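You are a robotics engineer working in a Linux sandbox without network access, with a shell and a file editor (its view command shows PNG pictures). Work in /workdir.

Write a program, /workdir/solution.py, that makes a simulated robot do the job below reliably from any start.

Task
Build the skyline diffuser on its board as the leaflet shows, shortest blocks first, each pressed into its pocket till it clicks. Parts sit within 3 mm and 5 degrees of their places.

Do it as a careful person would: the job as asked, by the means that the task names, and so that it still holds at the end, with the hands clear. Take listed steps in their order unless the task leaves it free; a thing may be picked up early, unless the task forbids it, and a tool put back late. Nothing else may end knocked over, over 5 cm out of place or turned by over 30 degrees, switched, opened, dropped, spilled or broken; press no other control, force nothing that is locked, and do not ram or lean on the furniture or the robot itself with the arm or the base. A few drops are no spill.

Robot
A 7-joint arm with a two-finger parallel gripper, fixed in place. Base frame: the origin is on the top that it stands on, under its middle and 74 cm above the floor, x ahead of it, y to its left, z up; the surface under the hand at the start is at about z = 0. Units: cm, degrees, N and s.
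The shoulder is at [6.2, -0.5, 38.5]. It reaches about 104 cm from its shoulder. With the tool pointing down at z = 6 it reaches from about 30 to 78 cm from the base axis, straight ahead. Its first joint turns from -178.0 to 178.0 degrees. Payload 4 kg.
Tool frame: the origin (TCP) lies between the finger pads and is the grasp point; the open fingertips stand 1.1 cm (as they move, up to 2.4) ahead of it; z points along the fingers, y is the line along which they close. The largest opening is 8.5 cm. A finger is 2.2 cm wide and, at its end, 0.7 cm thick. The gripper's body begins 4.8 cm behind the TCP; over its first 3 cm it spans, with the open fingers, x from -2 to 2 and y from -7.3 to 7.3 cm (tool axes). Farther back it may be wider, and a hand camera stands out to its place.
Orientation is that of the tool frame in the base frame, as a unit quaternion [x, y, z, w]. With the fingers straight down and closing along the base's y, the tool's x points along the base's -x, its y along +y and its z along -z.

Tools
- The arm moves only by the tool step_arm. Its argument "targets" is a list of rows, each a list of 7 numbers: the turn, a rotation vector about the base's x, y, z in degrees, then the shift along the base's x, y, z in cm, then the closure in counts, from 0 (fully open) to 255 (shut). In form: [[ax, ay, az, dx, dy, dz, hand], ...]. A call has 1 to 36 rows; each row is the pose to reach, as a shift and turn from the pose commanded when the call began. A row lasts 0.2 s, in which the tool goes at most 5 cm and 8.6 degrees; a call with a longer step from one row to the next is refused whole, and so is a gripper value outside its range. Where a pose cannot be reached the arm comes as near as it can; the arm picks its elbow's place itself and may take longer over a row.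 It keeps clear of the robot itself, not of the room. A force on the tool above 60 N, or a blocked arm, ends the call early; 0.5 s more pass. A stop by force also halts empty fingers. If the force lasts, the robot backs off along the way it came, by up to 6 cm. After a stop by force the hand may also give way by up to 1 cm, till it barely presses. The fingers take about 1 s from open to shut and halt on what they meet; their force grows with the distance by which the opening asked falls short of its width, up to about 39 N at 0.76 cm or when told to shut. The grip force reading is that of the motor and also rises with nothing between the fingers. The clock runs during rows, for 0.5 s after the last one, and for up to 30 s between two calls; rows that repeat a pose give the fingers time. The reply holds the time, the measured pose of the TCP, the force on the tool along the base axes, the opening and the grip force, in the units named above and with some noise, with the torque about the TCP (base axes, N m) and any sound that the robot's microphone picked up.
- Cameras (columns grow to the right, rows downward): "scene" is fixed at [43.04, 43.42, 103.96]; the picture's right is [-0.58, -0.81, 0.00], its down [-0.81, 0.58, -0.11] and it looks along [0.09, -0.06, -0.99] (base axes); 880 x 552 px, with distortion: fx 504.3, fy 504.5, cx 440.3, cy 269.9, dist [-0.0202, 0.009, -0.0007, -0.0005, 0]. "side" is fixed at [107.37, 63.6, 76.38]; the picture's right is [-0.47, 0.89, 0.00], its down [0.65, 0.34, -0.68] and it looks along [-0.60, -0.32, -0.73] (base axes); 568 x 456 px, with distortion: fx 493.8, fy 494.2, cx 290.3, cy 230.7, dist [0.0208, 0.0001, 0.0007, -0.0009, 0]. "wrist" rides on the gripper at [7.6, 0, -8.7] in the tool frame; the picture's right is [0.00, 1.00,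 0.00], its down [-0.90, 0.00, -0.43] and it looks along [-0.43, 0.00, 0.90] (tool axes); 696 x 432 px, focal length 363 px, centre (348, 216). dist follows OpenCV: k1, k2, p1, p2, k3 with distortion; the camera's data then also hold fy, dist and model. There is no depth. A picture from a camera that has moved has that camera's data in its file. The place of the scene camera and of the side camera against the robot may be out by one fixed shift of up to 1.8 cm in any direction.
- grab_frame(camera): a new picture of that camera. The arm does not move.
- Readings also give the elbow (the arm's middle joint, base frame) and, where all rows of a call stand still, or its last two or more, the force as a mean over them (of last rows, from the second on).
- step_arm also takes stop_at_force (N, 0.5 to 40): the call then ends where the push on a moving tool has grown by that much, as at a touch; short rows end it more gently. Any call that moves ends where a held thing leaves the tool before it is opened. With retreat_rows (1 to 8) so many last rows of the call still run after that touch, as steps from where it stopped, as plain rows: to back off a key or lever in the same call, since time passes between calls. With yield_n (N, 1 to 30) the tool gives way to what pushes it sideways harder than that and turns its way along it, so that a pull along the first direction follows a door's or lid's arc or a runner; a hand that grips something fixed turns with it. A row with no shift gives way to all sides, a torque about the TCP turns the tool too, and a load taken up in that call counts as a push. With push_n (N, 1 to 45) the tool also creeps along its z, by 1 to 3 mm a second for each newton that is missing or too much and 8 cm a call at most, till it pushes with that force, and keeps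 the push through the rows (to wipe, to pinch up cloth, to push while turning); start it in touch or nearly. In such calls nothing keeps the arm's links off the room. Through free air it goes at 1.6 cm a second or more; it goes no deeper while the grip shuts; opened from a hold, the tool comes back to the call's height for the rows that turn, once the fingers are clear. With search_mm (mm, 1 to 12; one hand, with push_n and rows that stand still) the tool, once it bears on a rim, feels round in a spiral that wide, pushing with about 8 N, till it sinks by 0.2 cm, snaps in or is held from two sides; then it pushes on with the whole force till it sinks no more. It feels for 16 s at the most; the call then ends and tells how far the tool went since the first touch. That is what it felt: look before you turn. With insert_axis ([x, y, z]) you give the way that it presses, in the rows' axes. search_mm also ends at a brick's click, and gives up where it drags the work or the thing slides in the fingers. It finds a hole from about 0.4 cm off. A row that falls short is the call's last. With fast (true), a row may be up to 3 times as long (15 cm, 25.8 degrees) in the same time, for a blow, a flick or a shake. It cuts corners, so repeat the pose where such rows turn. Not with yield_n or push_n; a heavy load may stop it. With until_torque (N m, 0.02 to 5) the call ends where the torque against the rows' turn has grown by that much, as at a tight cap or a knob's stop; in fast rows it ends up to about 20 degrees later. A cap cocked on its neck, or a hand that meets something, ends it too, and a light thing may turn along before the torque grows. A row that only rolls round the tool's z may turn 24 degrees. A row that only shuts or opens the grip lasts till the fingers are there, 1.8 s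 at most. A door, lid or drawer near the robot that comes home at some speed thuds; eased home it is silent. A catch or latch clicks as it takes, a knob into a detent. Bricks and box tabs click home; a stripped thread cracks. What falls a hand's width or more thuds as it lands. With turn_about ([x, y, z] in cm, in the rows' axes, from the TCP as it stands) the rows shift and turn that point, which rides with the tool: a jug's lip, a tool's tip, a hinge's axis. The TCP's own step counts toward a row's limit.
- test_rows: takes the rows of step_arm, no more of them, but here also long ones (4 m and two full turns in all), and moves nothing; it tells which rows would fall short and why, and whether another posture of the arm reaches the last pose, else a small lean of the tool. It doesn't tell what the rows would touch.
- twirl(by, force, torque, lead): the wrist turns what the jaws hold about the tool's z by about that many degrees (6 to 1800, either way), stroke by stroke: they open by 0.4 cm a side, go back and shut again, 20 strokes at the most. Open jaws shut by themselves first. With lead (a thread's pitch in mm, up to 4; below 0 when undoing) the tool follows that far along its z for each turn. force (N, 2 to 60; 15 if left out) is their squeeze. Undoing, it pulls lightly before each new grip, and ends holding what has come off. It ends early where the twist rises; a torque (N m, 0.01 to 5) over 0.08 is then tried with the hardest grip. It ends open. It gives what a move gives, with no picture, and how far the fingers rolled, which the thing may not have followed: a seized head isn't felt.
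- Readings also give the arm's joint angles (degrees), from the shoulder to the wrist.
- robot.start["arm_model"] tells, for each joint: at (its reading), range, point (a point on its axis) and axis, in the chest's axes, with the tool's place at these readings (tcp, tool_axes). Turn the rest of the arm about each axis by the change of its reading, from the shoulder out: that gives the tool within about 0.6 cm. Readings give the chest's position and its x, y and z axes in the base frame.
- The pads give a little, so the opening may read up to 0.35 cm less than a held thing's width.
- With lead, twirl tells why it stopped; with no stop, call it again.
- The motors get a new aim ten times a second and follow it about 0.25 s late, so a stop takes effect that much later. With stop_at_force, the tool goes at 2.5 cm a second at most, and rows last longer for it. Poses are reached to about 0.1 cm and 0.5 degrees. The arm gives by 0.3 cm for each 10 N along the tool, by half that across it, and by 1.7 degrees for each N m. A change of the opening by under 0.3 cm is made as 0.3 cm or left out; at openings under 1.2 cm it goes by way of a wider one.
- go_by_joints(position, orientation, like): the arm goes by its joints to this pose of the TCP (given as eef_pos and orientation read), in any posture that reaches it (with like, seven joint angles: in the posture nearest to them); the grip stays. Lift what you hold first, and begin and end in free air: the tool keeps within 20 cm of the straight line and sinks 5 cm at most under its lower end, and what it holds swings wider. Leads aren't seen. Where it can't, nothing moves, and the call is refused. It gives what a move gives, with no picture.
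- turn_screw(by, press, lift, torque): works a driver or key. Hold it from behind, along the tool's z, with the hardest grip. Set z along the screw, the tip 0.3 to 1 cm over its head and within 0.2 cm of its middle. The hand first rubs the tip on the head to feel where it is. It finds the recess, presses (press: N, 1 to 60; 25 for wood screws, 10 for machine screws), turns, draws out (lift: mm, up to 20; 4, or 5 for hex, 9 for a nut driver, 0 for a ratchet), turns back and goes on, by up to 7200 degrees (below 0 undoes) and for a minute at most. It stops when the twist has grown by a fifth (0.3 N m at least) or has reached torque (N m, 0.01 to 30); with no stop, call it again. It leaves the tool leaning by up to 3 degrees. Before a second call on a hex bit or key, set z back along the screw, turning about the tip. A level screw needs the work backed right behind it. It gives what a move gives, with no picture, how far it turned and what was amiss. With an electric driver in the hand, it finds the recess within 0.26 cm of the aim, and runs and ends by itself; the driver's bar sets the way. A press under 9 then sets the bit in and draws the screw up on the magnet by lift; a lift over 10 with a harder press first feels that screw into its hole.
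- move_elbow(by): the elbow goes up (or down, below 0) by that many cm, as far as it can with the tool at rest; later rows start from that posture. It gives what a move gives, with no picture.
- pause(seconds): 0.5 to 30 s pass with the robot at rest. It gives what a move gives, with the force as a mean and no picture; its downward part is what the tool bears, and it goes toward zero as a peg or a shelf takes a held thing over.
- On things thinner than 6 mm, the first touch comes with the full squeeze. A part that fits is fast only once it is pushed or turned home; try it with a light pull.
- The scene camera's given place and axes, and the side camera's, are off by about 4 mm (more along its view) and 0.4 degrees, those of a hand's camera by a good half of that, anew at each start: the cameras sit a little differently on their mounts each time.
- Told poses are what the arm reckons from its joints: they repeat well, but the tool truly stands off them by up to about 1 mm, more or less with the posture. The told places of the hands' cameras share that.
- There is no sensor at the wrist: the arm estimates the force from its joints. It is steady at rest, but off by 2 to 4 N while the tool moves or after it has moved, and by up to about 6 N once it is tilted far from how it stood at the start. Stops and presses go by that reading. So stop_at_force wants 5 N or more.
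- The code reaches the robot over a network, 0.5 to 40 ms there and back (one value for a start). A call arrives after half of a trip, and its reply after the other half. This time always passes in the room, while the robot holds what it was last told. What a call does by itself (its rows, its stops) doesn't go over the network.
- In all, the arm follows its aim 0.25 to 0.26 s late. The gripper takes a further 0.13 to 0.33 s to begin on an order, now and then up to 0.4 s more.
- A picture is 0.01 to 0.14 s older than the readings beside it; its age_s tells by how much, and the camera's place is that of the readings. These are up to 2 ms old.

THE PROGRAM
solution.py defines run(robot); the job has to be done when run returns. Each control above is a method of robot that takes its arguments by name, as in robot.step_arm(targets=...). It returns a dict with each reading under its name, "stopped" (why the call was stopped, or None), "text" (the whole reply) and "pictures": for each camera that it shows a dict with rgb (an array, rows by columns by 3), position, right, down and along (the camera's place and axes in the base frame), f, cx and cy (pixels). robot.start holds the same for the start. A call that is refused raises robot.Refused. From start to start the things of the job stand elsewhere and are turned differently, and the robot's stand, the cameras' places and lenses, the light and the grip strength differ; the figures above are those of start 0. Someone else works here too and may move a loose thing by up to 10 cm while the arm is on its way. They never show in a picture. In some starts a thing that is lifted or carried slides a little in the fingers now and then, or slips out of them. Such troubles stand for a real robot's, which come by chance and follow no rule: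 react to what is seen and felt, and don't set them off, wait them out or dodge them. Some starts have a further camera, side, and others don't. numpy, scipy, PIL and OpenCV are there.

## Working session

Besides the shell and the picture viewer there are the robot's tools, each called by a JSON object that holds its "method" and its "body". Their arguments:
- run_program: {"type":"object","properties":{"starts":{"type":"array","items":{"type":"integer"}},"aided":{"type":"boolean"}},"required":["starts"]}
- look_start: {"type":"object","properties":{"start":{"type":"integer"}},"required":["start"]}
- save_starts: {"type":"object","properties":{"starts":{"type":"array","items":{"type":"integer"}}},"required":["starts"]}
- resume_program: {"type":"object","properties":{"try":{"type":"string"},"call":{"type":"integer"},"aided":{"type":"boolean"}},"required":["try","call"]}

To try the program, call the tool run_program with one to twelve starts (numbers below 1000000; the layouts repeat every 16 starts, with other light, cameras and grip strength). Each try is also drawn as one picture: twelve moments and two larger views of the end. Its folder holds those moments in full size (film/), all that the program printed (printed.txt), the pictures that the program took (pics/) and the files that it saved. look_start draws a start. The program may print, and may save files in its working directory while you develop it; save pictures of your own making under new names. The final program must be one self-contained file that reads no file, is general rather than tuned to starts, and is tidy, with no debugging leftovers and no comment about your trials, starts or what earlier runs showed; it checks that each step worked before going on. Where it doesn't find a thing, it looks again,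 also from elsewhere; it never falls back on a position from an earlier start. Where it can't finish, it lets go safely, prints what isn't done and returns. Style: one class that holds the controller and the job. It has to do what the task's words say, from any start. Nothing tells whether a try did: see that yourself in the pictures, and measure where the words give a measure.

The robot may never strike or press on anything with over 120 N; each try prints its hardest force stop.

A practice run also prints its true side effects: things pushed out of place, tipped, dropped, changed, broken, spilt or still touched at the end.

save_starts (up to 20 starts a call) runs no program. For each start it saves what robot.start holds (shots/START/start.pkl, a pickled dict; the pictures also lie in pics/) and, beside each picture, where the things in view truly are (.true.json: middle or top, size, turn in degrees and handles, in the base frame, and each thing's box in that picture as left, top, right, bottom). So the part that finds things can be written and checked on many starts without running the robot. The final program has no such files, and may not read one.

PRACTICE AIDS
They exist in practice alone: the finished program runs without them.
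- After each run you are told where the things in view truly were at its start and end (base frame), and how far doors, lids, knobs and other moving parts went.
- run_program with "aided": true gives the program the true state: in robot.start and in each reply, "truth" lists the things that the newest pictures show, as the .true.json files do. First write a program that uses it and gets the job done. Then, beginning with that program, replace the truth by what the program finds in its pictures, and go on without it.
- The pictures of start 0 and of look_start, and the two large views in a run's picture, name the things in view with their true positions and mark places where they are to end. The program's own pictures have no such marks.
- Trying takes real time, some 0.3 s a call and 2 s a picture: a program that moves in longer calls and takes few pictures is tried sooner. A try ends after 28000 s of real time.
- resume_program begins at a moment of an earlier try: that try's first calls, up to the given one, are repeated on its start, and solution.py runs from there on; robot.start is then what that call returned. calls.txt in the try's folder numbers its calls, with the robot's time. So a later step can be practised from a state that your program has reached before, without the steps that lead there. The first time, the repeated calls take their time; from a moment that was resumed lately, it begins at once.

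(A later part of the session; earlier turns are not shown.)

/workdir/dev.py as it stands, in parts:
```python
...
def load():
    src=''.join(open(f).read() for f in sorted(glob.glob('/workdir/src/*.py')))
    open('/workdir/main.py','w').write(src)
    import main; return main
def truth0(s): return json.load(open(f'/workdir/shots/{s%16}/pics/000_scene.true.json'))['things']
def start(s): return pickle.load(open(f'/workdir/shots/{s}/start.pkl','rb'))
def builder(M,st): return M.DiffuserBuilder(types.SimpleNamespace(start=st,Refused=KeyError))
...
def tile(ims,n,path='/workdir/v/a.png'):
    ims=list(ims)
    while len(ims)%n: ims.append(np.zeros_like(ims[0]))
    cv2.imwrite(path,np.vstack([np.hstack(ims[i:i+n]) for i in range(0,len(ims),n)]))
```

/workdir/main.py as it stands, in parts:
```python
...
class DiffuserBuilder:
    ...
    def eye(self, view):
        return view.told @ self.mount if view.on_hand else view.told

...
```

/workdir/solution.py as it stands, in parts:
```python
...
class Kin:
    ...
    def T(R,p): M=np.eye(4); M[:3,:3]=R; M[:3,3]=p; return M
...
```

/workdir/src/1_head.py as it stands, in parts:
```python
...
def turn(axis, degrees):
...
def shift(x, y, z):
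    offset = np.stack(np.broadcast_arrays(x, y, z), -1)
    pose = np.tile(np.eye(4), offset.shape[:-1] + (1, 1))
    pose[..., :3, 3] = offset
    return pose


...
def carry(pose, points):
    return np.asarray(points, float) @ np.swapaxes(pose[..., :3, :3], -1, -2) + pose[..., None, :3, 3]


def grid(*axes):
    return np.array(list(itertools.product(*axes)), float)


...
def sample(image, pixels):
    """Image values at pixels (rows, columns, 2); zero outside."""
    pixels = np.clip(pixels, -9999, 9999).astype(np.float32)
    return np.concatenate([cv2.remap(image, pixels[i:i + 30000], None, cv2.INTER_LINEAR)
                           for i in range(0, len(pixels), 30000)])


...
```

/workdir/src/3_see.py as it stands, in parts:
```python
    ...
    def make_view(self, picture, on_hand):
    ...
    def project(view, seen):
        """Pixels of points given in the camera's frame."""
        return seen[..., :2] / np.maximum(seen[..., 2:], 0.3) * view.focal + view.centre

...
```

```bash
cd /workdir && cat src/3_see.py
```

```text
    # ---------------------------------------------------------------- pictures

    @staticmethod
    def camera_pose(picture):
        pose = shift(*picture["position"])
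        axes = np.array([picture["right"], picture["down"], picture["along"]]).T
        pose[:3, :3] = Rotation.from_matrix(axes).as_matrix()
        return pose

    def make_view(self, picture, on_hand):
        matrix = np.array([[picture["f"], 0, picture["cx"] - 0.5],
                           [0, picture.get("fy", picture["f"]), picture["cy"] - 0.5], [0, 0, 1]])
        image = np.array(picture["rgb"], np.float32)
        if "dist" in picture:
            image = cv2.undistort(image, matrix, np.array(picture["dist"], float))
        return Record(image=cv2.GaussianBlur(image, (0, 0), 0.6), focal=np.diag(matrix)[:2], centre=matrix[:2, 2],
                      told=self.camera_pose(picture), on_hand=on_hand, paints=None,
                      hand=[(self.tool @ pose, half) for pose, half in self.finger_boxes(self.reading["finger_gap"])])

    def look(self, camera="wrist"):
        return self.make_view(self.robot.grab_frame(camera=camera)["pictures"][camera], camera == "wrist")

    def eye(self, view):
        return view.told @ self.mount if view.on_hand else view.told

    @staticmethod
    def project(view, seen):
        """Pixels of points given in the camera's frame."""
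        return seen[..., :2] / np.maximum(seen[..., 2:], 0.3) * view.focal + view.centre

    def cover(self, view, boxes):
        """The pixels that these boxes take up."""
        mask = np.zeros(view.image.shape[:2], np.uint8)
        for solid in boxes:
            seen = carry(inv(self.eye(view)), corners(solid))
            if seen[:, 2].max() > 1:
                cv2.fillConvexPoly(mask, cv2.convexHull(np.round(self.project(view, seen)).astype(np.int32)), 1)
        return mask > 0

    def paints(self, view):
        """For each paint, from 0 to 1, how much each pixel looks like it. The board's wood is the yardstick."""
        if view.paints is None:
            raw = cv2.GaussianBlur(view.image, (0, 0), 0.8) + 2
            view.paints = {"label": ramp(np.log(raw[..., 2] / raw[..., 0]) - 0.02, 0.4),
                           "light": np.log(raw[..., 1])}
            if self.wood is not None and view.on_hand:
                r, g, b = np.log(raw / self.wood).transpose(2, 0, 1)
                warm, cool, light = r - g, b - g, np.maximum(r, g)
                plain = ramp(0.33 - np.abs(warm), 0.12)
                found = {"yellow": ramp(-0.36 - cool, 0.2) * ramp(0.03 - warm - 0.2 * cool, 0.08),
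                         "teal": ramp(-0.38 - warm, 0.2) * ramp(0.1 - warm * 0.5 - cool, 0.1),
                         "red": ramp(warm + 0.25 * cool - 0.36, 0.16),
                         "black": plain * ramp(cool - 0.45 * light - 0.36, 0.14) * ramp(-0.2 - light, 0.3),
                         "paper": plain * ramp(cool - 0.1, 0.1) * ramp(light + 0.9, 0.3)}
                found["wood"] = np.clip(1 - sum(found.values()) - view.paints["label"], 0, 1)
                view.paints.update(found)
        return view.paints

    def votes(self, view, paint, known=()):
        """An image that is above 0 where the paint shows, below 0 where it doesn't, 0 where nothing can be told."""
        paints = self.paints(view)
        if paint == "light":
            vote = np.clip(4 * (paints[paint] - cv2.GaussianBlur(paints[paint], (0, 0), 8)), -0.5, 0.5)
        elif paint in HEIGHT:
            others = sum(paints[colour] for colour in HEIGHT if colour != paint)
            vote = 2 * paints[paint] - 1 + 0.7 * np.minimum(others, 1 - paints[paint])
        else:
            vote = 2 * paints[paint] - 1
        vote[self.cover(view, grown(view.hand if view.on_hand else [], 0.1) + list(known))] = 0
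        return vote.astype(np.float32)

    # ---------------------------------------------------------------- finding things by their paint

    def evidence(self, views, votes, patches, poses):
        """For each pose, the summed votes of the patches, and the most that they could have come to."""
        total, most = np.zeros((2, len(poses)))
        for paint in {part.paint for part in patches}:
            points, normals, weights = (np.concatenate([getattr(part, name) for part in patches if part.paint == paint])
                                        for name in ("points", "normals", "weights"))
            for view, vote in zip(views, votes):
                for first in range(0, len(poses), 2000):
                    some = slice(first, first + 2000)
                    relative = inv(self.eye(view)) @ poses[some]
                    seen = carry(relative, points)
                    eyes = inv(relative)[:, :3, 3]
                    facing = np.maximum(eyes @ normals.T - (points * normals).sum(1), 0) / norm(eyes, axis=1)[:, None]
                    shown = sample(vote[paint], self.project(view, seen)) * facing
                    total[some] += shown @ weights
                    most[some] += (shown != 0) * facing @ np.abs(weights)
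        return total, most

    def polish(self, views, votes, patches, pose, pivot, spread, rounds=7):
        """Improves a pose by ever smaller random trials about a pivot of its own."""
        for size in np.geomspace(1, 0.15, rounds):
            changes = self.random.normal(size=(40 * np.count_nonzero(spread), 6)) * spread * size
            changes[0] = 0
            middle = shift(*carry(pose, [pivot])[0])
            trials = middle @ twist(changes) @ inv(middle) @ pose
            total, most = self.evidence(views, votes, patches, trials)
            pose = trials[np.argmax(total)]
        return Record(pose=pose, total=total.max(), share=total.max() / max(most[np.argmax(total)], 1e-6))

    @staticmethod
    def block_patches(colour, pose=np.eye(4)):
        across, top = np.array([-1.75, -1.0, 0, 1.0, 1.75]), HEIGHT[colour]
        levels = np.linspace(FOOT + 0.15, top - 0.15, int(top * 0.7) + 2)
        faces = [(np.eye(4), grid(across, across, [top]), 4 * HALF ** 2, (0, 0, 1)),
                 (np.eye(4), grid(across * 0.7, across * 0.7, [0]), -2 * FOOT_HALF ** 2, (0, 0, -1))]
        faces += [(turn("z", 90 * side), grid([HALF], across, levels), 2 * HALF * (top - FOOT), (1, 0, 0))
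                  for side in range(4)]
        return [patch(colour, carry(pose @ side, points), area, (pose @ side)[:3, :3] @ normal)
                for side, points, area, normal in faces]

    def spot_board(self, views):
        """The board's rough pose, from its blue label and its ribs, and how well the label matched."""
        middle, top = np.mean(LABEL_Y), [BOARD_TOP]
        along = np.linspace(-6.8, 6.8, 15)
        patches = [patch("label", grid(along, middle + np.array([-0.6, 0.6]), top), 2.0),
                   patch("label", grid(along, middle + np.array([-1.5, 1.5]), top), -1.0),
                   patch("label", grid([-7.5, 7.5], middle + np.array([-0.4, 0.4]), top), -0.5)]
        label = list(patches)
        filled = {block.cell: block.colour for block in self.in_state("set", "seated")}
        ring = np.array([(1, 0, 0), (-1, 0, 0), (0, 1, 0), (0, -1, 0)])
        for cell, (x, y) in POCKETS.items():
            if cell in filled:
                top_face = self.block_patches(filled[cell], shift(x, y, POCKET_FLOOR))[0]
                patches.append(patch(filled[cell], top_face.points[::3], 0.2))
            else:
                patches += [patch("light", (x, y, BOARD_TOP) + size * ring, weight)
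                            for size, weight in ((2.0, 0.15), (1.35, -0.15))]
        if self.wood is None or not all(view.on_hand for view in views):
            patches = [part for part in patches if part.paint not in HEIGHT]
        votes = [{paint: self.votes(view, paint) for paint in {part.paint for part in patches}} for view in views]
        spots = grid(np.arange(-40, 100, 0.7), np.arange(-100, 100, 0.7), top)
        spots = spots[np.abs(norm(spots - self.shoulder, axis=1) - 62) < 28]
        blue = self.evidence(views, votes, [patch("label", grid([-0.4, 0.4], [-0.4, 0.4], [0]), 1.0)], shift(*spots.T))
        order = np.argsort(-(blue[0] + blue[1]))[:250]
        poses = (shift(*spots[order, :2].T, 0)[:, None] @ turn("z", np.arange(0, 180, 5)) @ shift(0, -middle, 0))
        poses = poses.reshape(-1, 4, 4)
        pose = poses[np.argmax(self.evidence(views, votes, label, poses)[0])]
        flipped = pose @ shift(0, 2 * middle, 0) @ turn("z", 180)
        best = max((self.polish(views, votes, patches, start, (0, middle, 0), np.array([0.6, 0.6, 0, 0, 0, 3]))
                    for start in (pose, flipped)), key=lambda trial: trial.total)
        total, most = self.evidence(views, votes, label, best.pose[None])
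        return best.pose, total[0] / max(most[0], 2.0)

    def spot_sheet(self, views):
        """The leaflet's pose: its margin is paper, and the table beside its lower part is not."""
        face = turn("x", SHEET_LEAN)
        along, up = np.linspace(-SHEET_HALF + 0.5, SHEET_HALF - 0.5, 30), np.linspace(1, 13, 8)
        beside = np.linspace(0, 6, 5)
        patches = [patch("paper", carry(face, grid(along, [0.3, 0.9], [0])), 3.0),
                   patch("paper", carry(face, grid(along[[0, -1]], up, [0])), 2.0),
                   patch("paper", carry(face, grid([-19.5, -9.5, 4.0, 6.2, 19.0], up, [0])), 2.0),
                   patch("paper", grid(along, [-0.4, -1.5], [0]), -3.0),
                   patch("paper", carry(face, grid([-SHEET_HALF - 0.6, SHEET_HALF + 0.6], beside, [0])), -2.0)]
        votes = [{"paper": self.votes(view, "paper")} for view in views]
        around = grid(np.arange(0, 360, 4), np.arange(-24, 25, 3), np.arange(10, 40, 1.5))
        poses = self.board.pose @ turn("z", around[:, 0]) @ shift(around[:, 1], around[:, 2], 0)
        pose = poses[np.argmax(self.evidence(views, votes, patches, poses)[0])]
        return self.polish(views, votes, patches, pose, (0, 0, 0), np.array([1.5, 1.5, 0, 0, 0, 3]), 9)

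    def read_map(self, views):
        """The colour of each pocket on the leaflet's map from above; empty if it can't be read."""
        scale = np.diag([MAP_SCALE, MAP_SCALE, 1, 1])
        frame = self.sheet.pose @ turn("x", SHEET_LEAN) @ shift(*MAP_MIDDLE, 0) @ scale
        slots = [colour for colour in HEIGHT for _ in range(COUNT[colour])]
        points = np.array([carry(frame, grid([x - 0.7, x + 0.7], [y - 0.7, y + 0.7], [0])) for x, y in POCKETS.values()])
        shown, looks = np.zeros((len(POCKETS), len(slots))), np.zeros((len(POCKETS), 1))
        for view in views:
            pixels = self.project(view, carry(inv(self.eye(view)), points))
            free = self.in_sight(view, points.reshape(-1, 3), self.solids()).reshape(points.shape[:2])
            shown += np.array([(sample(self.paints(view)[colour], pixels) * free).sum(1) for colour in slots]).T
            looks += free.sum(1, keepdims=True)
        shown /= np.maximum(looks, 1)
        cells, picks = linear_sum_assignment(-shown)
        if np.sum(shown[cells, picks] < 0.4) > 1:
            return {}
        return {cell: slots[pick] for cell, pick in zip(POCKETS, picks)}

    def resting_poses(self, colour):
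        """Ways for a block to rest with its body's middle over the origin, in groups: upright, upside down, lying."""
        top = HEIGHT[colour]
        lying = shift(-(top + FOOT) / 2, 0, HALF) @ turn("y", 90)
        square = turn("z", np.arange(0, 90, 15))
        return [square, square @ shift(0, 0, top) @ turn("y", 180), turn("z", np.arange(0, 360, 15)) @ lying]

    def candidates(self, colour, views, votes, anywhere):
        """Poses to try for a block, at the spots that show its paint in most views, and their groups."""
        spots = carry(self.board.pose, grid(np.arange(-50, 51), np.arange(-40, 41),
                                            np.arange(2, 18, 1.5) if anywhere else [HALF]))
        taken = self.room_boxes() + [self.board_box()] + self.solids()
        spots = spots[np.abs(norm(spots[:, :2] - self.shoulder[:2], axis=1) - 55) < 45]
        wide = [{colour: cv2.dilate(vote[colour], np.ones((7, 7)))} for vote in votes]
        total, most = self.evidence(views, wide, [patch(colour, np.zeros((1, 3)), 1.0)], shift(*spots.T))
        good = np.nonzero(total > np.maximum(0.45 * most, 0.4))[0]
        good = good[distance_to(spots[good], taken).min(1) > 1]
        spots = spots[good[np.argsort(-total[good])[:250 if anywhere else 450]]]
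        if anywhere:
            turns = np.c_[np.zeros((150, 3)), Rotation.random(150, self.random).as_rotvec(degrees=True)]
            groups = np.split(twist(turns) @ shift(0, 0, -(HEIGHT[colour] + FOOT) / 2), 6)
        else:
            spots[:, 2], groups = 0, self.resting_poses(colour)
        kinds = np.concatenate([np.full(len(group), kind) for kind, group in enumerate(groups)])
        return (shift(*spots.T)[:, None] @ np.concatenate(groups)).reshape(-1, 4, 4), np.tile(kinds, len(spots))

    def find_blocks(self, colour, views, anywhere=False):
        """Adds the blocks of a colour that the model lacks: at rest on the table or, failing that, in any pose."""
        top, patches = HEIGHT[colour], self.block_patches(colour)
        pivot = (0, 0, (top + FOOT) / 2)
        spread = np.array([0.6, 0.6, 0.6, 12, 12, 12] if anywhere else [0.5, 0.5, 0, 0, 0, 7])

        def unexplained():
            known = [self.block_boxes(colour, block.pose)[0] for block in self.blocks if block.colour == colour]
            return [{colour: self.votes(view, colour, grown(known, 0.1))} for view in views]

        votes = unexplained()
        poses, kinds = self.candidates(colour, views, votes, anywhere)
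        scores = self.evidence(views, votes, patches, poses)[0]
        middles = carry(poses, [pivot])[:, 0]
        for _ in range(self.missing(colour) + 6):
            if not self.missing(colour) or not len(poses) or scores.max() < 6:
                return
            near = norm(middles - middles[np.argmax(scores)], axis=1) < 2.5
            starts = [poses[np.argmax(np.where(near & (kinds == kind), scores, -np.inf))] for kind in set(kinds)]
            trials = [self.polish(views, votes, patches, start, pivot, spread, 12 if anywhere else 7) for start in starts]
            best = max(trials, key=lambda trial: trial.total)
            block = self.confirm(colour, best, views, anywhere)
            scores[near] = -np.inf
            if block:
                self.blocks.append(block)
                votes = unexplained()
                stale = (scores > 6) & (norm(middles - block.pose[:3, 3], axis=1) < 22)
                scores[stale] = self.evidence(views, votes, patches, poses[stale])[0]

    def confirm(self, colour, trial, views, anywhere):
        """The block that a trial pose stands for, if its edges are there and it has room. Either end may be the foot."""
        if trial.share < 0.45:
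            return None
        flipped = trial.pose @ shift(0, 0, HEIGHT[colour] + FOOT) @ turn("x", 180)
        lying = abs(trial.pose[2, 2]) < 0.5
        fits = []
        for pose in (trial.pose, flipped) if lying or anywhere else (trial.pose,):
            block = Record(colour=colour, pose=pose, state="loose", cell=None, moves=0)
            fits.append((self.fit_block(block, views, ANY_WAY if anywhere else ON_TABLE), block))
        fit, block = max(fits, key=lambda pair: pair[0].contrast)
        block.pose = fit.pose
        body = grown(self.block_boxes(colour, np.eye(4))[:1], -0.5)
        room = clearance(block.pose[None], body, self.obstacles())[0]
        return block if fit.support > 0.6 and fit.seen > 25 and room > 0 else None

    def missing(self, colour):
        return COUNT[colour] - sum(block.colour == colour for block in self.blocks)

    # ---------------------------------------------------------------- fitting things by their edges

    def solids(self, *without):
        """The boxes that can hide an edge."""
        boxes = [self.board_box(POCKET_LIP - 0.1)]
        for block in self.blocks:
            if not any(block is other for other in without):
                boxes += grown(self.block_boxes(block.colour, block.pose), 0.15 if block.state == "loose" else -0.03)
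        return boxes

    def in_sight(self, view, points, solids):
        eye = self.eye(view)
        seen = carry(inv(eye), points)
        pixels = self.project(view, seen)
        free = (seen[:, 2] > 2) & (pixels > 4).all(1) & (pixels < np.array(view.image.shape[1::-1]) - 5).all(1)
        free[free] = ~hidden(eye[:3, 3], points[free], solids + view.hand)
        return free

    def match_edges(self, view, edges, pose, solids, reach):
        """Looks across each visible edge point, as far as reach, for the edge in the picture."""
        counts = [len(edge.points) for edge in edges]
        along, middle, faces, paint = (np.repeat([getattr(edge, name) for edge in edges], counts, axis=0)
                                       for name in ("along", "middle", "faces", "paint"))
        points = np.concatenate([edge.points for edge in edges])
        relative = inv(self.eye(view)) @ pose
        sight = inv(relative)[:3, 3] - points
        facing = np.einsum("nfi,ni->nf", faces, sight / norm(sight, axis=1, keepdims=True))
        crease = facing.min(1) > 0
        keep = np.where(crease, facing.min(1), facing.max(1)) > 0.1
        keep[keep] = self.in_sight(view, carry(pose, points[keep]), solids)
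        if not keep.any():
            return None
        points, crease, paint = points[keep], crease[keep], paint[keep]
        seen = carry(relative, points)
        pixels = self.project(view, seen)
        tangent = self.project(view, carry(relative, points + 0.05 * along[keep])) - pixels
        tangent /= np.maximum(norm(tangent, axis=1, keepdims=True), 1e-9)
        normal = tangent[:, ::-1] * (1, -1)
        inward = self.project(view, carry(relative, points + 0.05 * (middle[keep] - points))) - pixels
        normal[(normal * inward).sum(1) > 0] *= -1
        scale = view.focal[0] / seen[:, 2]
        stride = np.maximum(reach * scale, 3.5) / 10
        line = pixels[:, None] + (stride[:, None] * np.arange(-11, 12))[..., None] * normal[:, None]
        out, side = (np.maximum(stride, 1)[:, None] * normal)[:, None], 1.2 * tangent[:, None]
        inner, outer = (sum(sample(view.image, line + sign * out + k * side) for k in (-1, 0, 1)) / 3 for sign in (-1, 1))
        step = np.where((paint == "pocket")[:, None], np.maximum((outer - inner).sum(2), 0) / np.sqrt(3),
                        norm(outer - inner, axis=2))
        score = step / (norm(inner + outer, axis=2).mean(1, keepdims=True) / 2 + 25)
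        for name in set(paint) & set(self.paints(view)):
            rows = paint == name
            inside, outside = (sample(self.paints(view)[name], line[rows] + sign * 2.5 * out[rows]) for sign in (-1, 1))
            beyond = 1.0 if name == "wood" else np.where(crease[rows, None], 0.1 + 0.9 * outside, 1 - 0.5 * outside)
            score[rows] *= (0.1 + 0.9 * inside) * beyond
        score[:, 1:-1] *= (step[:, 1:-1] >= step[:, :-2]) & (step[:, 1:-1] >= step[:, 2:])
        best = 1 + np.argmax(score[:, 1:-1] * np.exp(-(np.arange(-10, 11) / 11) ** 2), axis=1)
        every = np.arange(len(points))
        before, peak, after = (step[every, best + k] for k in (-1, 0, 1))
        fraction = np.clip(0.5 * (after - before) / np.maximum(2 * peak - before - after, 1e-6), -0.5, 0.5)
        target = pixels + (stride * (best - 11 + fraction))[:, None] * normal
        return Record(view=view, points=points, target=target, normal=normal, scale=scale, score=score[every, best],
                      weight=ramp(score[every, best] - 0.06, 0.08), paint=paint)

    def fit(self, edges, pose, frame, slack, views, solids, reaches, calibrate=False):
        """Moves a pose, about a frame and within its slack, till the edges lie on those in the pictures.

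        solids(pose) gives what may hide them. With calibrate, the camera's mount is fitted too.
        """
        start, mount, change = pose, self.mount, np.zeros(12)
        prior = np.diag(1 / np.r_[slack, ON_MOUNT if calibrate else np.full(6, 1e-5)] ** 2)
        result = Record(pose=pose, support=0.0, seen=0, contrast=0.0, spread=slack)
        for reach in reaches:
            matches = [match for view in views if (match := self.match_edges(view, edges, pose, solids(pose), reach))]
            if not matches:
                break
            weight, scale, score = (np.concatenate([getattr(match, name) for match in matches])
                                    for name in ("weight", "scale", "score"))
            for softness in (0.6, 0.4, 0.3, 0.25):
                errors, slopes = map(np.concatenate, zip(*(self.edge_errors(match, pose, frame) for match in matches)))
                trust = weight / (1 + (errors / np.maximum(softness * reach * scale, 0.8)) ** 2) ** 2
                normal = slopes.T @ (slopes * trust[:, None]) + prior
                change += np.linalg.solve(normal, slopes.T @ (errors * trust) - prior @ change)
                pose = frame @ twist(change[:6]) @ inv(frame) @ start
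                if calibrate:
                    self.mount = mount @ twist(change[6:])
            close = np.abs(errors) < np.maximum(0.12 * scale, 1.3)
            result = Record(pose=pose, support=np.mean(close * weight), seen=len(errors), matches=matches,
                            contrast=np.sum(close * np.minimum(score, 0.2) - 0.06), errors=errors,
                            spread=np.sqrt(np.diag(inv(normal)))[:6])
        return result

    def edge_errors(self, match, pose, frame):
        """How far each edge point is from its match, in pixels, and how pose and mount change that."""
        eye = self.eye(match.view)
        seen = carry(inv(eye) @ pose, match.points)
        errors = ((match.target - self.project(match.view, seen)) * match.normal).sum(1)
        pull = np.c_[match.normal, -(match.normal * seen[:, :2]).sum(1) / seen[:, 2]] * match.view.focal[0] / seen[:, 2:]
        to_frame = inv(frame) @ eye
        framed = pull @ to_frame[:3, :3].T
        degree = np.radians(1)
        return errors, np.c_[framed, degree * np.cross(carry(to_frame, seen), framed), -pull, -degree * np.cross(seen, pull)]

    def fit_block(self, block, views, slack, reaches=(0.8, 0.4, 0.2), frame=None):
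        body, foot = self.block_boxes(block.colour, np.eye(4))
        others = self.solids(block)
        return self.fit(edges_of(body, block.colour) + edges_of(foot, "wood"), block.pose,
                        shift(*(block.pose @ body[0])[:3, 3]) if frame is None else frame, slack, views,
                        lambda pose: others + grown(self.block_boxes(block.colour, pose), -0.03), reaches)

    def fit_board(self, views, slack=ON_TABLE, reaches=(0.8, 0.4, 0.2), calibrate=False):
        """Fits the rim, the label, the empty pockets and the blocks that are seated."""
        top, frame = (BOARD_TOP, BOARD_TOP), np.eye(4)
        edges = edges_of(box(frame, (-BOARD_X, BOARD_X), (-BOARD_Y, BOARD_Y), top), "wood", 0.6)
        edges += edges_of(box(frame, LABEL_X, LABEL_Y, top), "label")
        filled = {block.cell: block.colour for block in self.in_state("set", "seated")}
        for cell, (x, y) in POCKETS.items():
            if cell in filled:
                edges += edges_of(self.block_boxes(filled[cell], shift(x, y, POCKET_FLOOR))[0], filled[cell], 0.5)
            else:
                span = (-POCKET_HALF, POCKET_HALF)
                edges += edges_of(box(shift(x, y, POCKET_LIP), span, span, (0, 0)), "pocket", 0.6)
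        start = self.board.pose

        def solids(pose):
            self.set_board(pose)
            return self.solids()

        fit = self.fit(edges, start, start, slack, views, solids, reaches, calibrate)
        self.set_board(start)
        return fit
```

```bash
cd /workdir && cat src/4_survey.py
```

```text
    # ---------------------------------------------------------------- looking round

    def look_at(self, target, distance=46.0, lean=20.0, spin=0.0):
        """Takes a wrist picture of a point, from the free pose nearest to the lean and spin asked; [] if there is none."""
        options = grid(np.arange(-20, 56, 5), spin + np.array([0, -30, 30]), [0, 8])
        axes = (turn("z", self.bearing(np.asarray(target))) @ turn("y", -options[:, 0])
                @ turn("z", 180 + options[:, 1]) @ DOWN)
        aim = self.lens @ turn("x", 7) @ shift(0, 0, distance + options[:, 2])
        poses = shift(*(target - (axes @ aim)[:, :3, 3]).T) @ axes
        joints, fits = self.inverse(poses)
        fits &= clearance(poses, self.hand_boxes(FULL_GAP), self.obstacles(), 2.5) > 2
        fits &= poses[:, 2, 3] > (19 if self.sheet or distance < 35 else 31)
        costs = np.abs(options[:, 0] - lean) + np.abs(options[:, 1] - spin) + 2 * options[:, 2]
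        for pick in [i for i in np.argsort(costs) if fits[i]][:3]:
            try:
                self.travel(poses[pick], joints[pick])
                return [self.look()]
            except (RuntimeError, self.robot.Refused) as reason:
                print(f"A view is out of reach: {reason}")
        return []

    def overview(self, places, **how):
        """Pictures of places on the table, given in the board's frame."""
        return [view for x, y in places for view in self.look_at(carry(self.board.pose, [(x, y, 0)])[0], **how)]

    def leave_start(self):
        """Lifts the hand and swings it toward the work before the wrist turns, since a wall may be near."""
        self.rise(max(40 - self.tool[2, 3], 2))
        goal = self.joints
        swing = self.bearing(self.board.pose[:3, 3]) - self.bearing(self.tool[:3, 3])
        goal[0] += (swing + 180) % 360 - 180
        self.go_by_joints(self.joints, goal)

    def find_board(self):
        """Finds the board, and on it calibrates the wrist camera's mount and colours. Returns the pictures."""
        scene = self.make_view(self.robot.start["pictures"]["scene"], False)
        pose, match = self.spot_board([scene])
        if match < 0.4:
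            pose = shift(*(scene.told[:3, 3] - scene.told[:3, 2] * scene.told[2, 3] / scene.told[2, 2]))
        self.board = Record(pose=pose)
        self.leave_start()
        for spin in (0, 70, -70):
            if match < 0.4 or spin:
                views = self.overview([(0, 0)], spin=spin)
                fixed = [self.look(name) for name in self.robot.start["pictures"] if name != "wrist"]
                pose, match = max((self.spot_board([view]) for view in views + fixed), key=lambda found: found[1])
                if match < 0.4:
                    continue
                self.board.pose = pose
            views = self.overview([(21, -3), (-21, -3), (0, -3)])
            self.board.pose = self.spot_board(views)[0]
            self.mount = np.eye(4)
            self.set_board(self.fit_board(views, calibrate=True).pose)
            for side in (-120, 0, 120):
                views += self.look_at(self.board.pose[:3, 3] + (0, 0, BOARD_TOP), 29, 0, side)
            fit = self.fit_board(views, reaches=(0.8, 0.5, 0.3, 0.2, 0.15), calibrate=True)
            if fit.support > 0.55 and len(views) >= 4:
                self.set_board(fit.pose)
                self.measure_wood(views)
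                return views
        raise RuntimeError("the board was not found")

    def measure_wood(self, views):
        rim = carry(self.board.pose, grid([-8.7, 8.7], np.linspace(-9, 9, 12), [BOARD_TOP]))
        shades = [sample(view.image, self.project(view, carry(inv(self.eye(view)), rim))[None])[0][
                      self.in_sight(view, rim, [])] for view in views]
        self.wood = np.median(np.concatenate(shades), axis=0) + 2
        for view in views:
            view.paints = None

    def read_leaflet(self, views):
        for spin in (0, 60, -60, None):
            spotted = self.spot_sheet(views)
            target = carry(self.board.pose, [(0, 16, 0)])[0]
            if spotted.share > 0.5:
                self.sheet = Record(pose=spotted.pose)
                self.colours = self.read_map(views)
                target = carry(self.sheet.pose @ turn("x", SHEET_LEAN), [(*MAP_MIDDLE, 0)])[0]
            if self.colours:
                return
            if spin is not None:
                views += self.look_at(target, 40, spin=spin)
        raise RuntimeError("the leaflet could not be read")

    def take_stock(self, views):
        """Finds all loose blocks, looking from further places for as long as some are missing."""
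        more = iter([([(17, -14), (-17, -14)], 50), ([(17, 8), (-17, 8)], -50), ([(36, -3), (-36, -3)], 0),
                     ([(0, -4)], 110), ([(0, -4)], -110)])
        for attempt in itertools.count():
            self.blocks = self.in_state("held", "set", "seated")
            for anywhere in (False, True) if attempt else (False,):
                for colour in HEIGHT:
                    if self.missing(colour):
                        self.find_blocks(colour, views, anywhere)
            places, spin = next(more, (None, None))
            if not places or not any(map(self.missing, HEIGHT)):
                break
            views += self.overview(places, spin=spin)
        self.table_points += [block.pose[:2, 3] for block in self.in_state("loose")]

    def survey(self):
        """Finds the board and the loose blocks anew, after something was not as the model had it."""
        self.blocks = self.in_state("held", "set", "seated")
        views = []
        for spin in (0, 70, -70):
            views += self.overview([(0, -8)] if spin else [(21, -3), (-21, -3), (0, -3)], spin=spin)
            before = self.board.pose
            fits = [self.fit_board(views)]
            self.set_board(self.spot_board(views)[0])
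            fits.append(self.fit_board(views))
            best = max(fits, key=lambda fit: fit.support * fit.seen)
            self.set_board(best.pose if best.support > 0.5 else before)
            if best.support > 0.5:
                break
        else:
            raise RuntimeError("the board was not found again")
        spotted = self.spot_sheet(views)
        if spotted.share > 0.5:
            self.sheet.pose = spotted.pose
        if not self.held:
            self.take_stock(views)
```

View /workdir/start0/pics/000_scene.png

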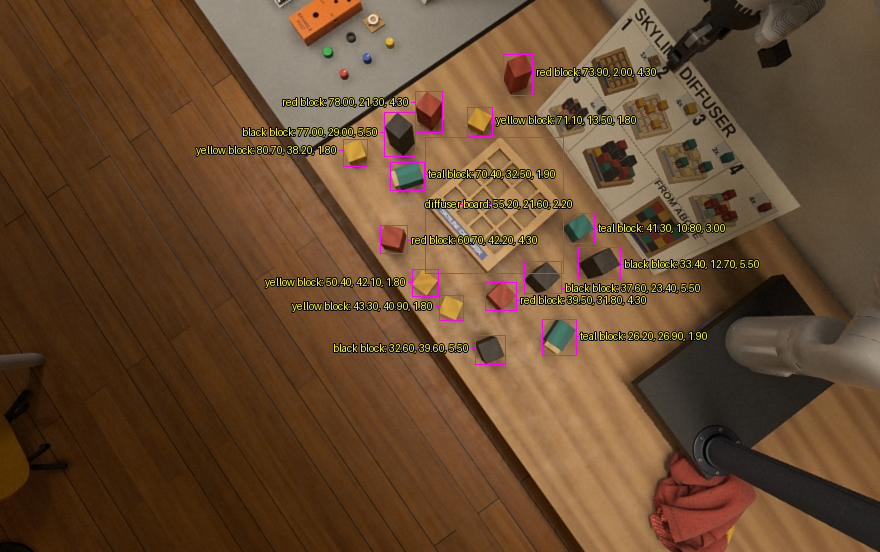

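```bash
cd /workdir && cat solution.py && cat shots/0/pics/000_scene.true.json | head -c 2500; ls shots/0/pics; cat mont.py
```

```text
import numpy as np, pickle, time, cv2
from scipy.spatial.transform import Rotation as Rot
def Rz(a): return Rot.from_euler('z',a,degrees=True).as_matrix()
def Ry(a): return Rot.from_euler('y',a,degrees=True).as_matrix()
def Rx(a): return Rot.from_euler('x',a,degrees=True).as_matrix()
DOWN=np.diag([-1.,1,-1])
class C:
    def __init__(s,robot):
        s.r=robot; s.last=robot.start; s.hand=0; s.log=[]; s.v=False
    @property
    def p(s): return np.array(s.last['eef_pos'])
    @property
    def R(s): return Rot.from_quat(s.last['orientation']).as_matrix()
    def go(s,p=None,R=None,hand=None,step=4.0,hold=0,show=False,**kw):
        p=s.p if p is None else np.array(p,float); R=s.R if R is None else R
        if hand is not None: s.hand=hand
        for _ in range(5):
            d=p-s.p; rv=Rot.from_matrix(R@s.R.T).as_rotvec(degrees=True)
            n=int(max(1,np.ceil(np.linalg.norm(d)/step),np.ceil(np.linalg.norm(rv)/8)))
            rows=[[*(rv*i/n),*(d*i/n),s.hand] for i in range(1,n+1)]
            rows+=[rows[-1]]*hold
            t=time.time()
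            s.last=s.r.step_arm(targets=[[float(v) for v in r] for r in rows[:36]],**kw)
            if show: print('--- real',round(time.time()-t,2),list(s.last.keys()),list(s.last.get('pictures',{})));print(s.last['text'])
            if len(rows)<=36: break
        if s.v: print('go',np.round(p,2),'err',np.round(s.p-p,2),np.round(Rot.from_matrix(s.R@R.T).as_rotvec(degrees=True),2),'q',s.last['joint angles'],'F',s.last['contact_force'],'gap',s.last['finger_gap'],s.last['stopped'],'t',s.last['t'])
        return s.last
    def snap(s,cam,tag=''):
        r=s.r.grab_frame(camera=cam)
        d={k:v for k,v in r.items() if k!='pictures'}; d['pic']=dict(r['pictures'][cam]); d['cam']=cam; d['tag']=tag; d['move']={k:v for k,v in s.last.items() if k!='pictures'}
        s.log.append(d); return r
    def save(s): pickle.dump(s.log,open('log.pkl','wb'))
class Kin:
    def __init__(s,start):
        m=start['arm_model']; s.q0=np.array(m['at']); s.lim=np.array(m['range'])
        o=np.array(start['chest position']); s.pt=np.array(m['point'])+o; s.ax=np.array(m['axis']); s.ax/=np.linalg.norm(s.ax,axis=1)[:,None]
        s.tcp=np.array(m['tcp'])+o; s.R0=Rot.from_matrix(np.array(m['tool_axes']).T).as_matrix()
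    def fk(s,q):
        q=np.atleast_2d(q); R=np.tile(np.eye(3),(len(q),1,1)); t=np.zeros((len(q),3)); P=[];A=[]
        for j in range(7):
            P.append(R@s.pt[j]+t); A.append(R@s.ax[j])
            T=Rot.from_rotvec(np.radians(q[:,j]-s.q0[j])[:,None]*s.ax[j]).as_matrix()
            R=R@T; t=P[-1]-R@s.pt[j]
        return R@s.tcp+t,R@s.R0,np.stack(P,1),np.stack(A,1)
    def ik(s,p,R,q,lock=True,it=30):
        q=np.array(np.atleast_2d(q),float)
        for _ in range(it):
            pp,RR,P,A=s.fk(q)
            e=np.hstack([(p-pp)/30,Rot.from_matrix(R@RR.transpose(0,2,1)).as_rotvec()])
            J=np.concatenate([np.cross(A,pp[:,None]-P)/30,A],2).transpose(0,2,1)
            if lock: J[:,:,2]=0
            d=(J.transpose(0,2,1)@np.linalg.solve(J@J.transpose(0,2,1)+1e-4*np.eye(6),e[...,None]))[...,0]
            q+=np.degrees(d/np.maximum(1,np.abs(d).max(1,keepdims=True)/0.5))
        return (q+180)%360-180,np.abs(e).max(1)
    def nominal(s,p,R):
        w=np.array(p)-31*R[:,2]; a=np.degrees(np.arctan2(w[1],w[0]-6))
        q=np.array([a,30,0,90,0,60,0.])
        pp,RR,_,_=s.fk(q); M=RR[0].T@R; q[6]=-np.degrees(np.arctan2(M[1,0]-M[0,1],M[0,0]+M[1,1]))
        q,e=s.ik(np.array(p),R,q); return q[0],e[0]
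def gj(s,p,R):
    if not hasattr(s,'k'): s.k=Kin(s.r.start)
    q,e=s.k.nominal(p,R)
    t=time.time()
    s.last=s.r.go_by_joints(position=[float(v) for v in p],orientation=[float(v) for v in Rot.from_matrix(R).as_quat()],like=[float(v) for v in q])
    if s.v: print('gj',np.round(p,2),'err',np.round(s.p-p,2),np.round(Rot.from_matrix(s.R@R.T).as_rotvec(degrees=True),2),'want',np.round(q),'q',s.last['joint angles'],s.last['stopped'],'t',s.last['t'],round(time.time()-t,1))
C.gj=gj
def run(robot):
    c=C(robot)
    c.go(c.p+[0,0,8])
    B=Rz(-174); b0=np.array([55.15,21.6,0])
    def pocket(r,k): return b0+B@[-6+4*k,6.8-4*r,0]
    def line(tag,r): print(tag,r['t'],r['eef_pos'],r['contact_force'],r['finger_gap'],r['stopped'],{k:v for k,v in r.items() if k not in ('stopped','text','t','eef_pos','orientation','contact_force','ft_torque','finger_gap','grasp_force','joint angles','elbow','chest position','chest axes','truth','pictures','mean force',"joints allow a turn about the tool's z of")})
    def truth(p,tag):
        r=c.snap('wrist',tag)
        for t in r['truth']:
            if np.hypot(*(np.array(t['centre'])[:2]-p[:2]))<2 or 'board' in t['name']: print('   ',t['name'],t['centre'],t['yaw'],t['tilt'],t['foot_top_z'])
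    def T(R,p): M=np.eye(4); M[:3,:3]=R; M[:3,3]=p; return M
    def grasp(h,th):
        R=Ry(th)@DOWN; s=np.sin(np.radians(th)); tip=np.array([-1.0*s,0,h-(2.1-1.1*abs(s))]); return T(R,tip-2.29*R[:,2])
    jobs=[(T(Rz(198),[50.4,42.1,0]),3.5,0,(2,1),(0.3,0),0,0),
          (T(Rz(165),[80.7,38.2,0]),3.5,35,(0,1),(0,0.15),0,0),
          (T(Rz(110+90)@Ry(-90),np.array([26.2,26.9,1.9])+Rz(200)@[3,0,0]),6,45,(3,2),(0,0),0,90),
          (T(Rz(167),[32.6,39.6,0]),11,0,(3,3),(0.15,0.15),2,0)]
    for M,h,th,cell,off,dy,py in jobs:
        G=grasp(h,th); W=M@G; p,R=W[:3,3],W[:3,:3]
        c.gj(p+[0,0,20],R); c.go(p+[0,0,6],R,hand=95,hold=2); truth(p,'pre')
        c.go(p,R,hold=1,step=2); line('grip',c.go(hand=255,hold=4))
        c.go(p+[0,0,20],R); c.snap('wrist','held')
        P=pocket(*cell)+B@[*off,3.3]; W=T(B@Rz(dy+py),P)@G; p,R=W[:3,3],W[:3,:3]
        c.gj(p+[0,0,18],R); c.go(p+[0,0,2],R,hold=2); c.go(p+[0,0,2],R,hold=2); truth(P,'over'); print('aim',p)
        line('down',c.go(p+[0,0,-0.3],R,step=0.4,stop_at_force=7))
        c.last=robot.step_arm(targets=[[0,0,0,0,0,0,255]]*15,push_n=35,search_mm=3,insert_axis=[0,0,-1]); line('search',c.last)
        truth(P,'ins')
        c.last=robot.step_arm(targets=[[0,0,0,0,0,0,255]]*2); line('stay',c.last)
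        c.last=robot.step_arm(targets=[[0,0,0,0,0,0,110]]); line('open',c.last); c.hand=110
        c.go(p+[0,0,18],R); truth(P,'after'); print(c.p-p)
    c.save()
{"time_s": 0.0, "things": [{"name": "diffuser board", "centre": [55.2, 21.6, 2.2], "size": [18.8, 20.4, 4.4], "yaw": -174.0, "tilt": 0, "foot_top_z": [0.0, 4.4], "box": [425, 137, 563, 273]}, {"name": "yellow block", "centre": [50.4, 42.1, 1.8], "size": [3.8, 3.8, 3.5], "yaw": 108.0, "tilt": 0, "foot_top_z": [0.0, 3.5], "box": [412, 269, 438, 296]}, {"name": "yellow block", "centre": [80.7, 38.2, 1.8], "size": [3.8, 3.8, 3.5], "yaw": 165.0, "tilt": 0, "foot_top_z": [0.0, 3.5], "box": [343, 139, 367, 166]}, {"name": "yellow block", "centre": [43.3, 40.9, 1.8], "size": [3.8, 3.8, 3.5], "yaw": -149.0, "tilt": 0, "foot_top_z": [0.0, 3.5], "box": [439, 295, 463, 320]}, {"name": "yellow block", "centre": [71.1, 13.5, 1.8], "size": [3.8, 3.8, 3.5], "yaw": -154.0, "tilt": 0, "foot_top_z": [0.0, 3.5], "box": [467, 107, 492, 136]}, {"name": "teal block", "centre": [70.4, 32.5, 1.9], "size": [3.8, 3.8, 6.0], "yaw": 73.0, "tilt": 90, "foot_top_z": [0.0, 3.8], "box": [390, 162, 424, 190]}, {"name": "teal block", "centre": [26.2, 26.9, 1.9], "size": [3.8, 3.8, 6.0], "yaw": 110.0, "tilt": 90, "foot_top_z": [0.0, 3.8], "box": [542, 319, 576, 355]}, {"name": "teal block", "centre": [41.3, 10.8, 3.0], "size": [3.8, 3.8, 6.0], "yaw": 177.0, "tilt": 0, "foot_top_z": [0.0, 6.0], "box": [563, 213, 594, 243]}, {"name": "red block", "centre": [60.7, 42.2, 4.3], "size": [3.8, 3.8, 8.5], "yaw": -139.0, "tilt": 0, "foot_top_z": [0.0, 8.5], "box": [380, 225, 407, 253]}, {"name": "red block", "centre": [78.0, 21.3, 4.3], "size": [3.8, 3.8, 8.5], "yaw": -162.0, "tilt": 0, "foot_top_z": [0.0, 8.5], "box": [415, 91, 442, 132]}, {"name": "red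 block", "centre": [39.5, 31.8, 4.3], "size": [3.8, 3.8, 8.5], "yaw": -172.0, "tilt": 0, "foot_top_z": [0.0, 8.5], "box": [485, 282, 516, 310]}, {"name": "red block", "centre": [73.9, 2.0, 4.3], "size": [3.8, 3.8, 8.5], "yaw": 167.0, "tilt": 0, "foot_top_z": [0.0, 8.5], "box": [503, 54, 532, 95]}, {"name": "black block", "centre": [32.6, 39.6, 5.5], "size": [3.8, 3.8, 11.0], "yaw": 167.0, "tilt": 0, "foot_top_z": [0.0, 11.0], "box": [475, 335, 505, 364]}, {"name": "black block", "centre": [77.0, 29.0, 5.5], "size": [3.8, 3.8, 11.0], "yaw": -166.0, "tilt": 0, "foot_top_z": [0.0, 11.0], "box": [384, 112, 415, 156]}, {"name": "black block", "centre": [37.6, 23.4, 5.5], "size": [3.8, 3.8, 11.0], "yaw": -173.0, "tilt": 0, "foot_top_z": [0.0, 11.0], "box": [524, 261, 561, 293]}, {"name": "black block", "centre": [33.4, 12.7, 5.5], "size": [3.8, 3.8, 11.0], 000_scene.json
000_scene.png
000_scene.true.json
000_side.json
000_side.png
000_side.true.json
000_wrist.json
000_wrist.png
000_wrist.true.json
import pickle, cv2, numpy as np
S=[pickle.load(open(f'shots/{s}/start.pkl','rb')) for s in range(16)]
for cam in ('scene','side','wrist'):
    for g in range(4):
        ims=[S[g*4+i]['pictures'][cam]['rgb'][:,:,::-1].copy() for i in range(4)]
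        for i,im in enumerate(ims): cv2.putText(im,str(g*4+i),(5,25),0,0.9,(0,255,0),2)
        cv2.imwrite(f'v/{cam}{g}.png',np.vstack([np.hstack(ims[:2]),np.hstack(ims[2:])]))
im=S[0]['pictures']['scene']['rgb'][0:300,330:820,::-1]
cv2.imwrite('v/a.png',cv2.resize(im,None,fx=3,fy=3,interpolation=cv2.INTER_CUBIC))
im=S[0]['pictures']['side']['rgb'][0:420,0:400,::-1]
cv2.imwrite('v/b.png',cv2.resize(im,None,fx=3,fy=3,interpolation=cv2.INTER_CUBIC))
```

```bash
cd /workdir && cat > t2.py <<'E'
from dev import *
M=load()
ims=[]
for s in range(16):
    st=start(s); b=builder(M,st); T=truth0(s)[0]
    v=b.make_view(st['pictures']['scene'],False)
    P=M.shift(*T['centre'][:2],0)@M.turn('z',T['yaw'])
    g=M.grid(np.arange(15,-15,-0.1),np.arange(-15,15,0.1),[4.4])[:,[1,0,2]]
    px=b.project(v,M.carry(np.linalg.inv(b.eye(v))@P,g)).reshape(300,300,2)
    im=M.sample(np.array(v.image),px)
    ims.append(np.clip(im[:,:,::-1]*1.2,0,255).astype(np.uint8))
tile(ims,4)
E
python t2.py
```

```text
(no output)
```

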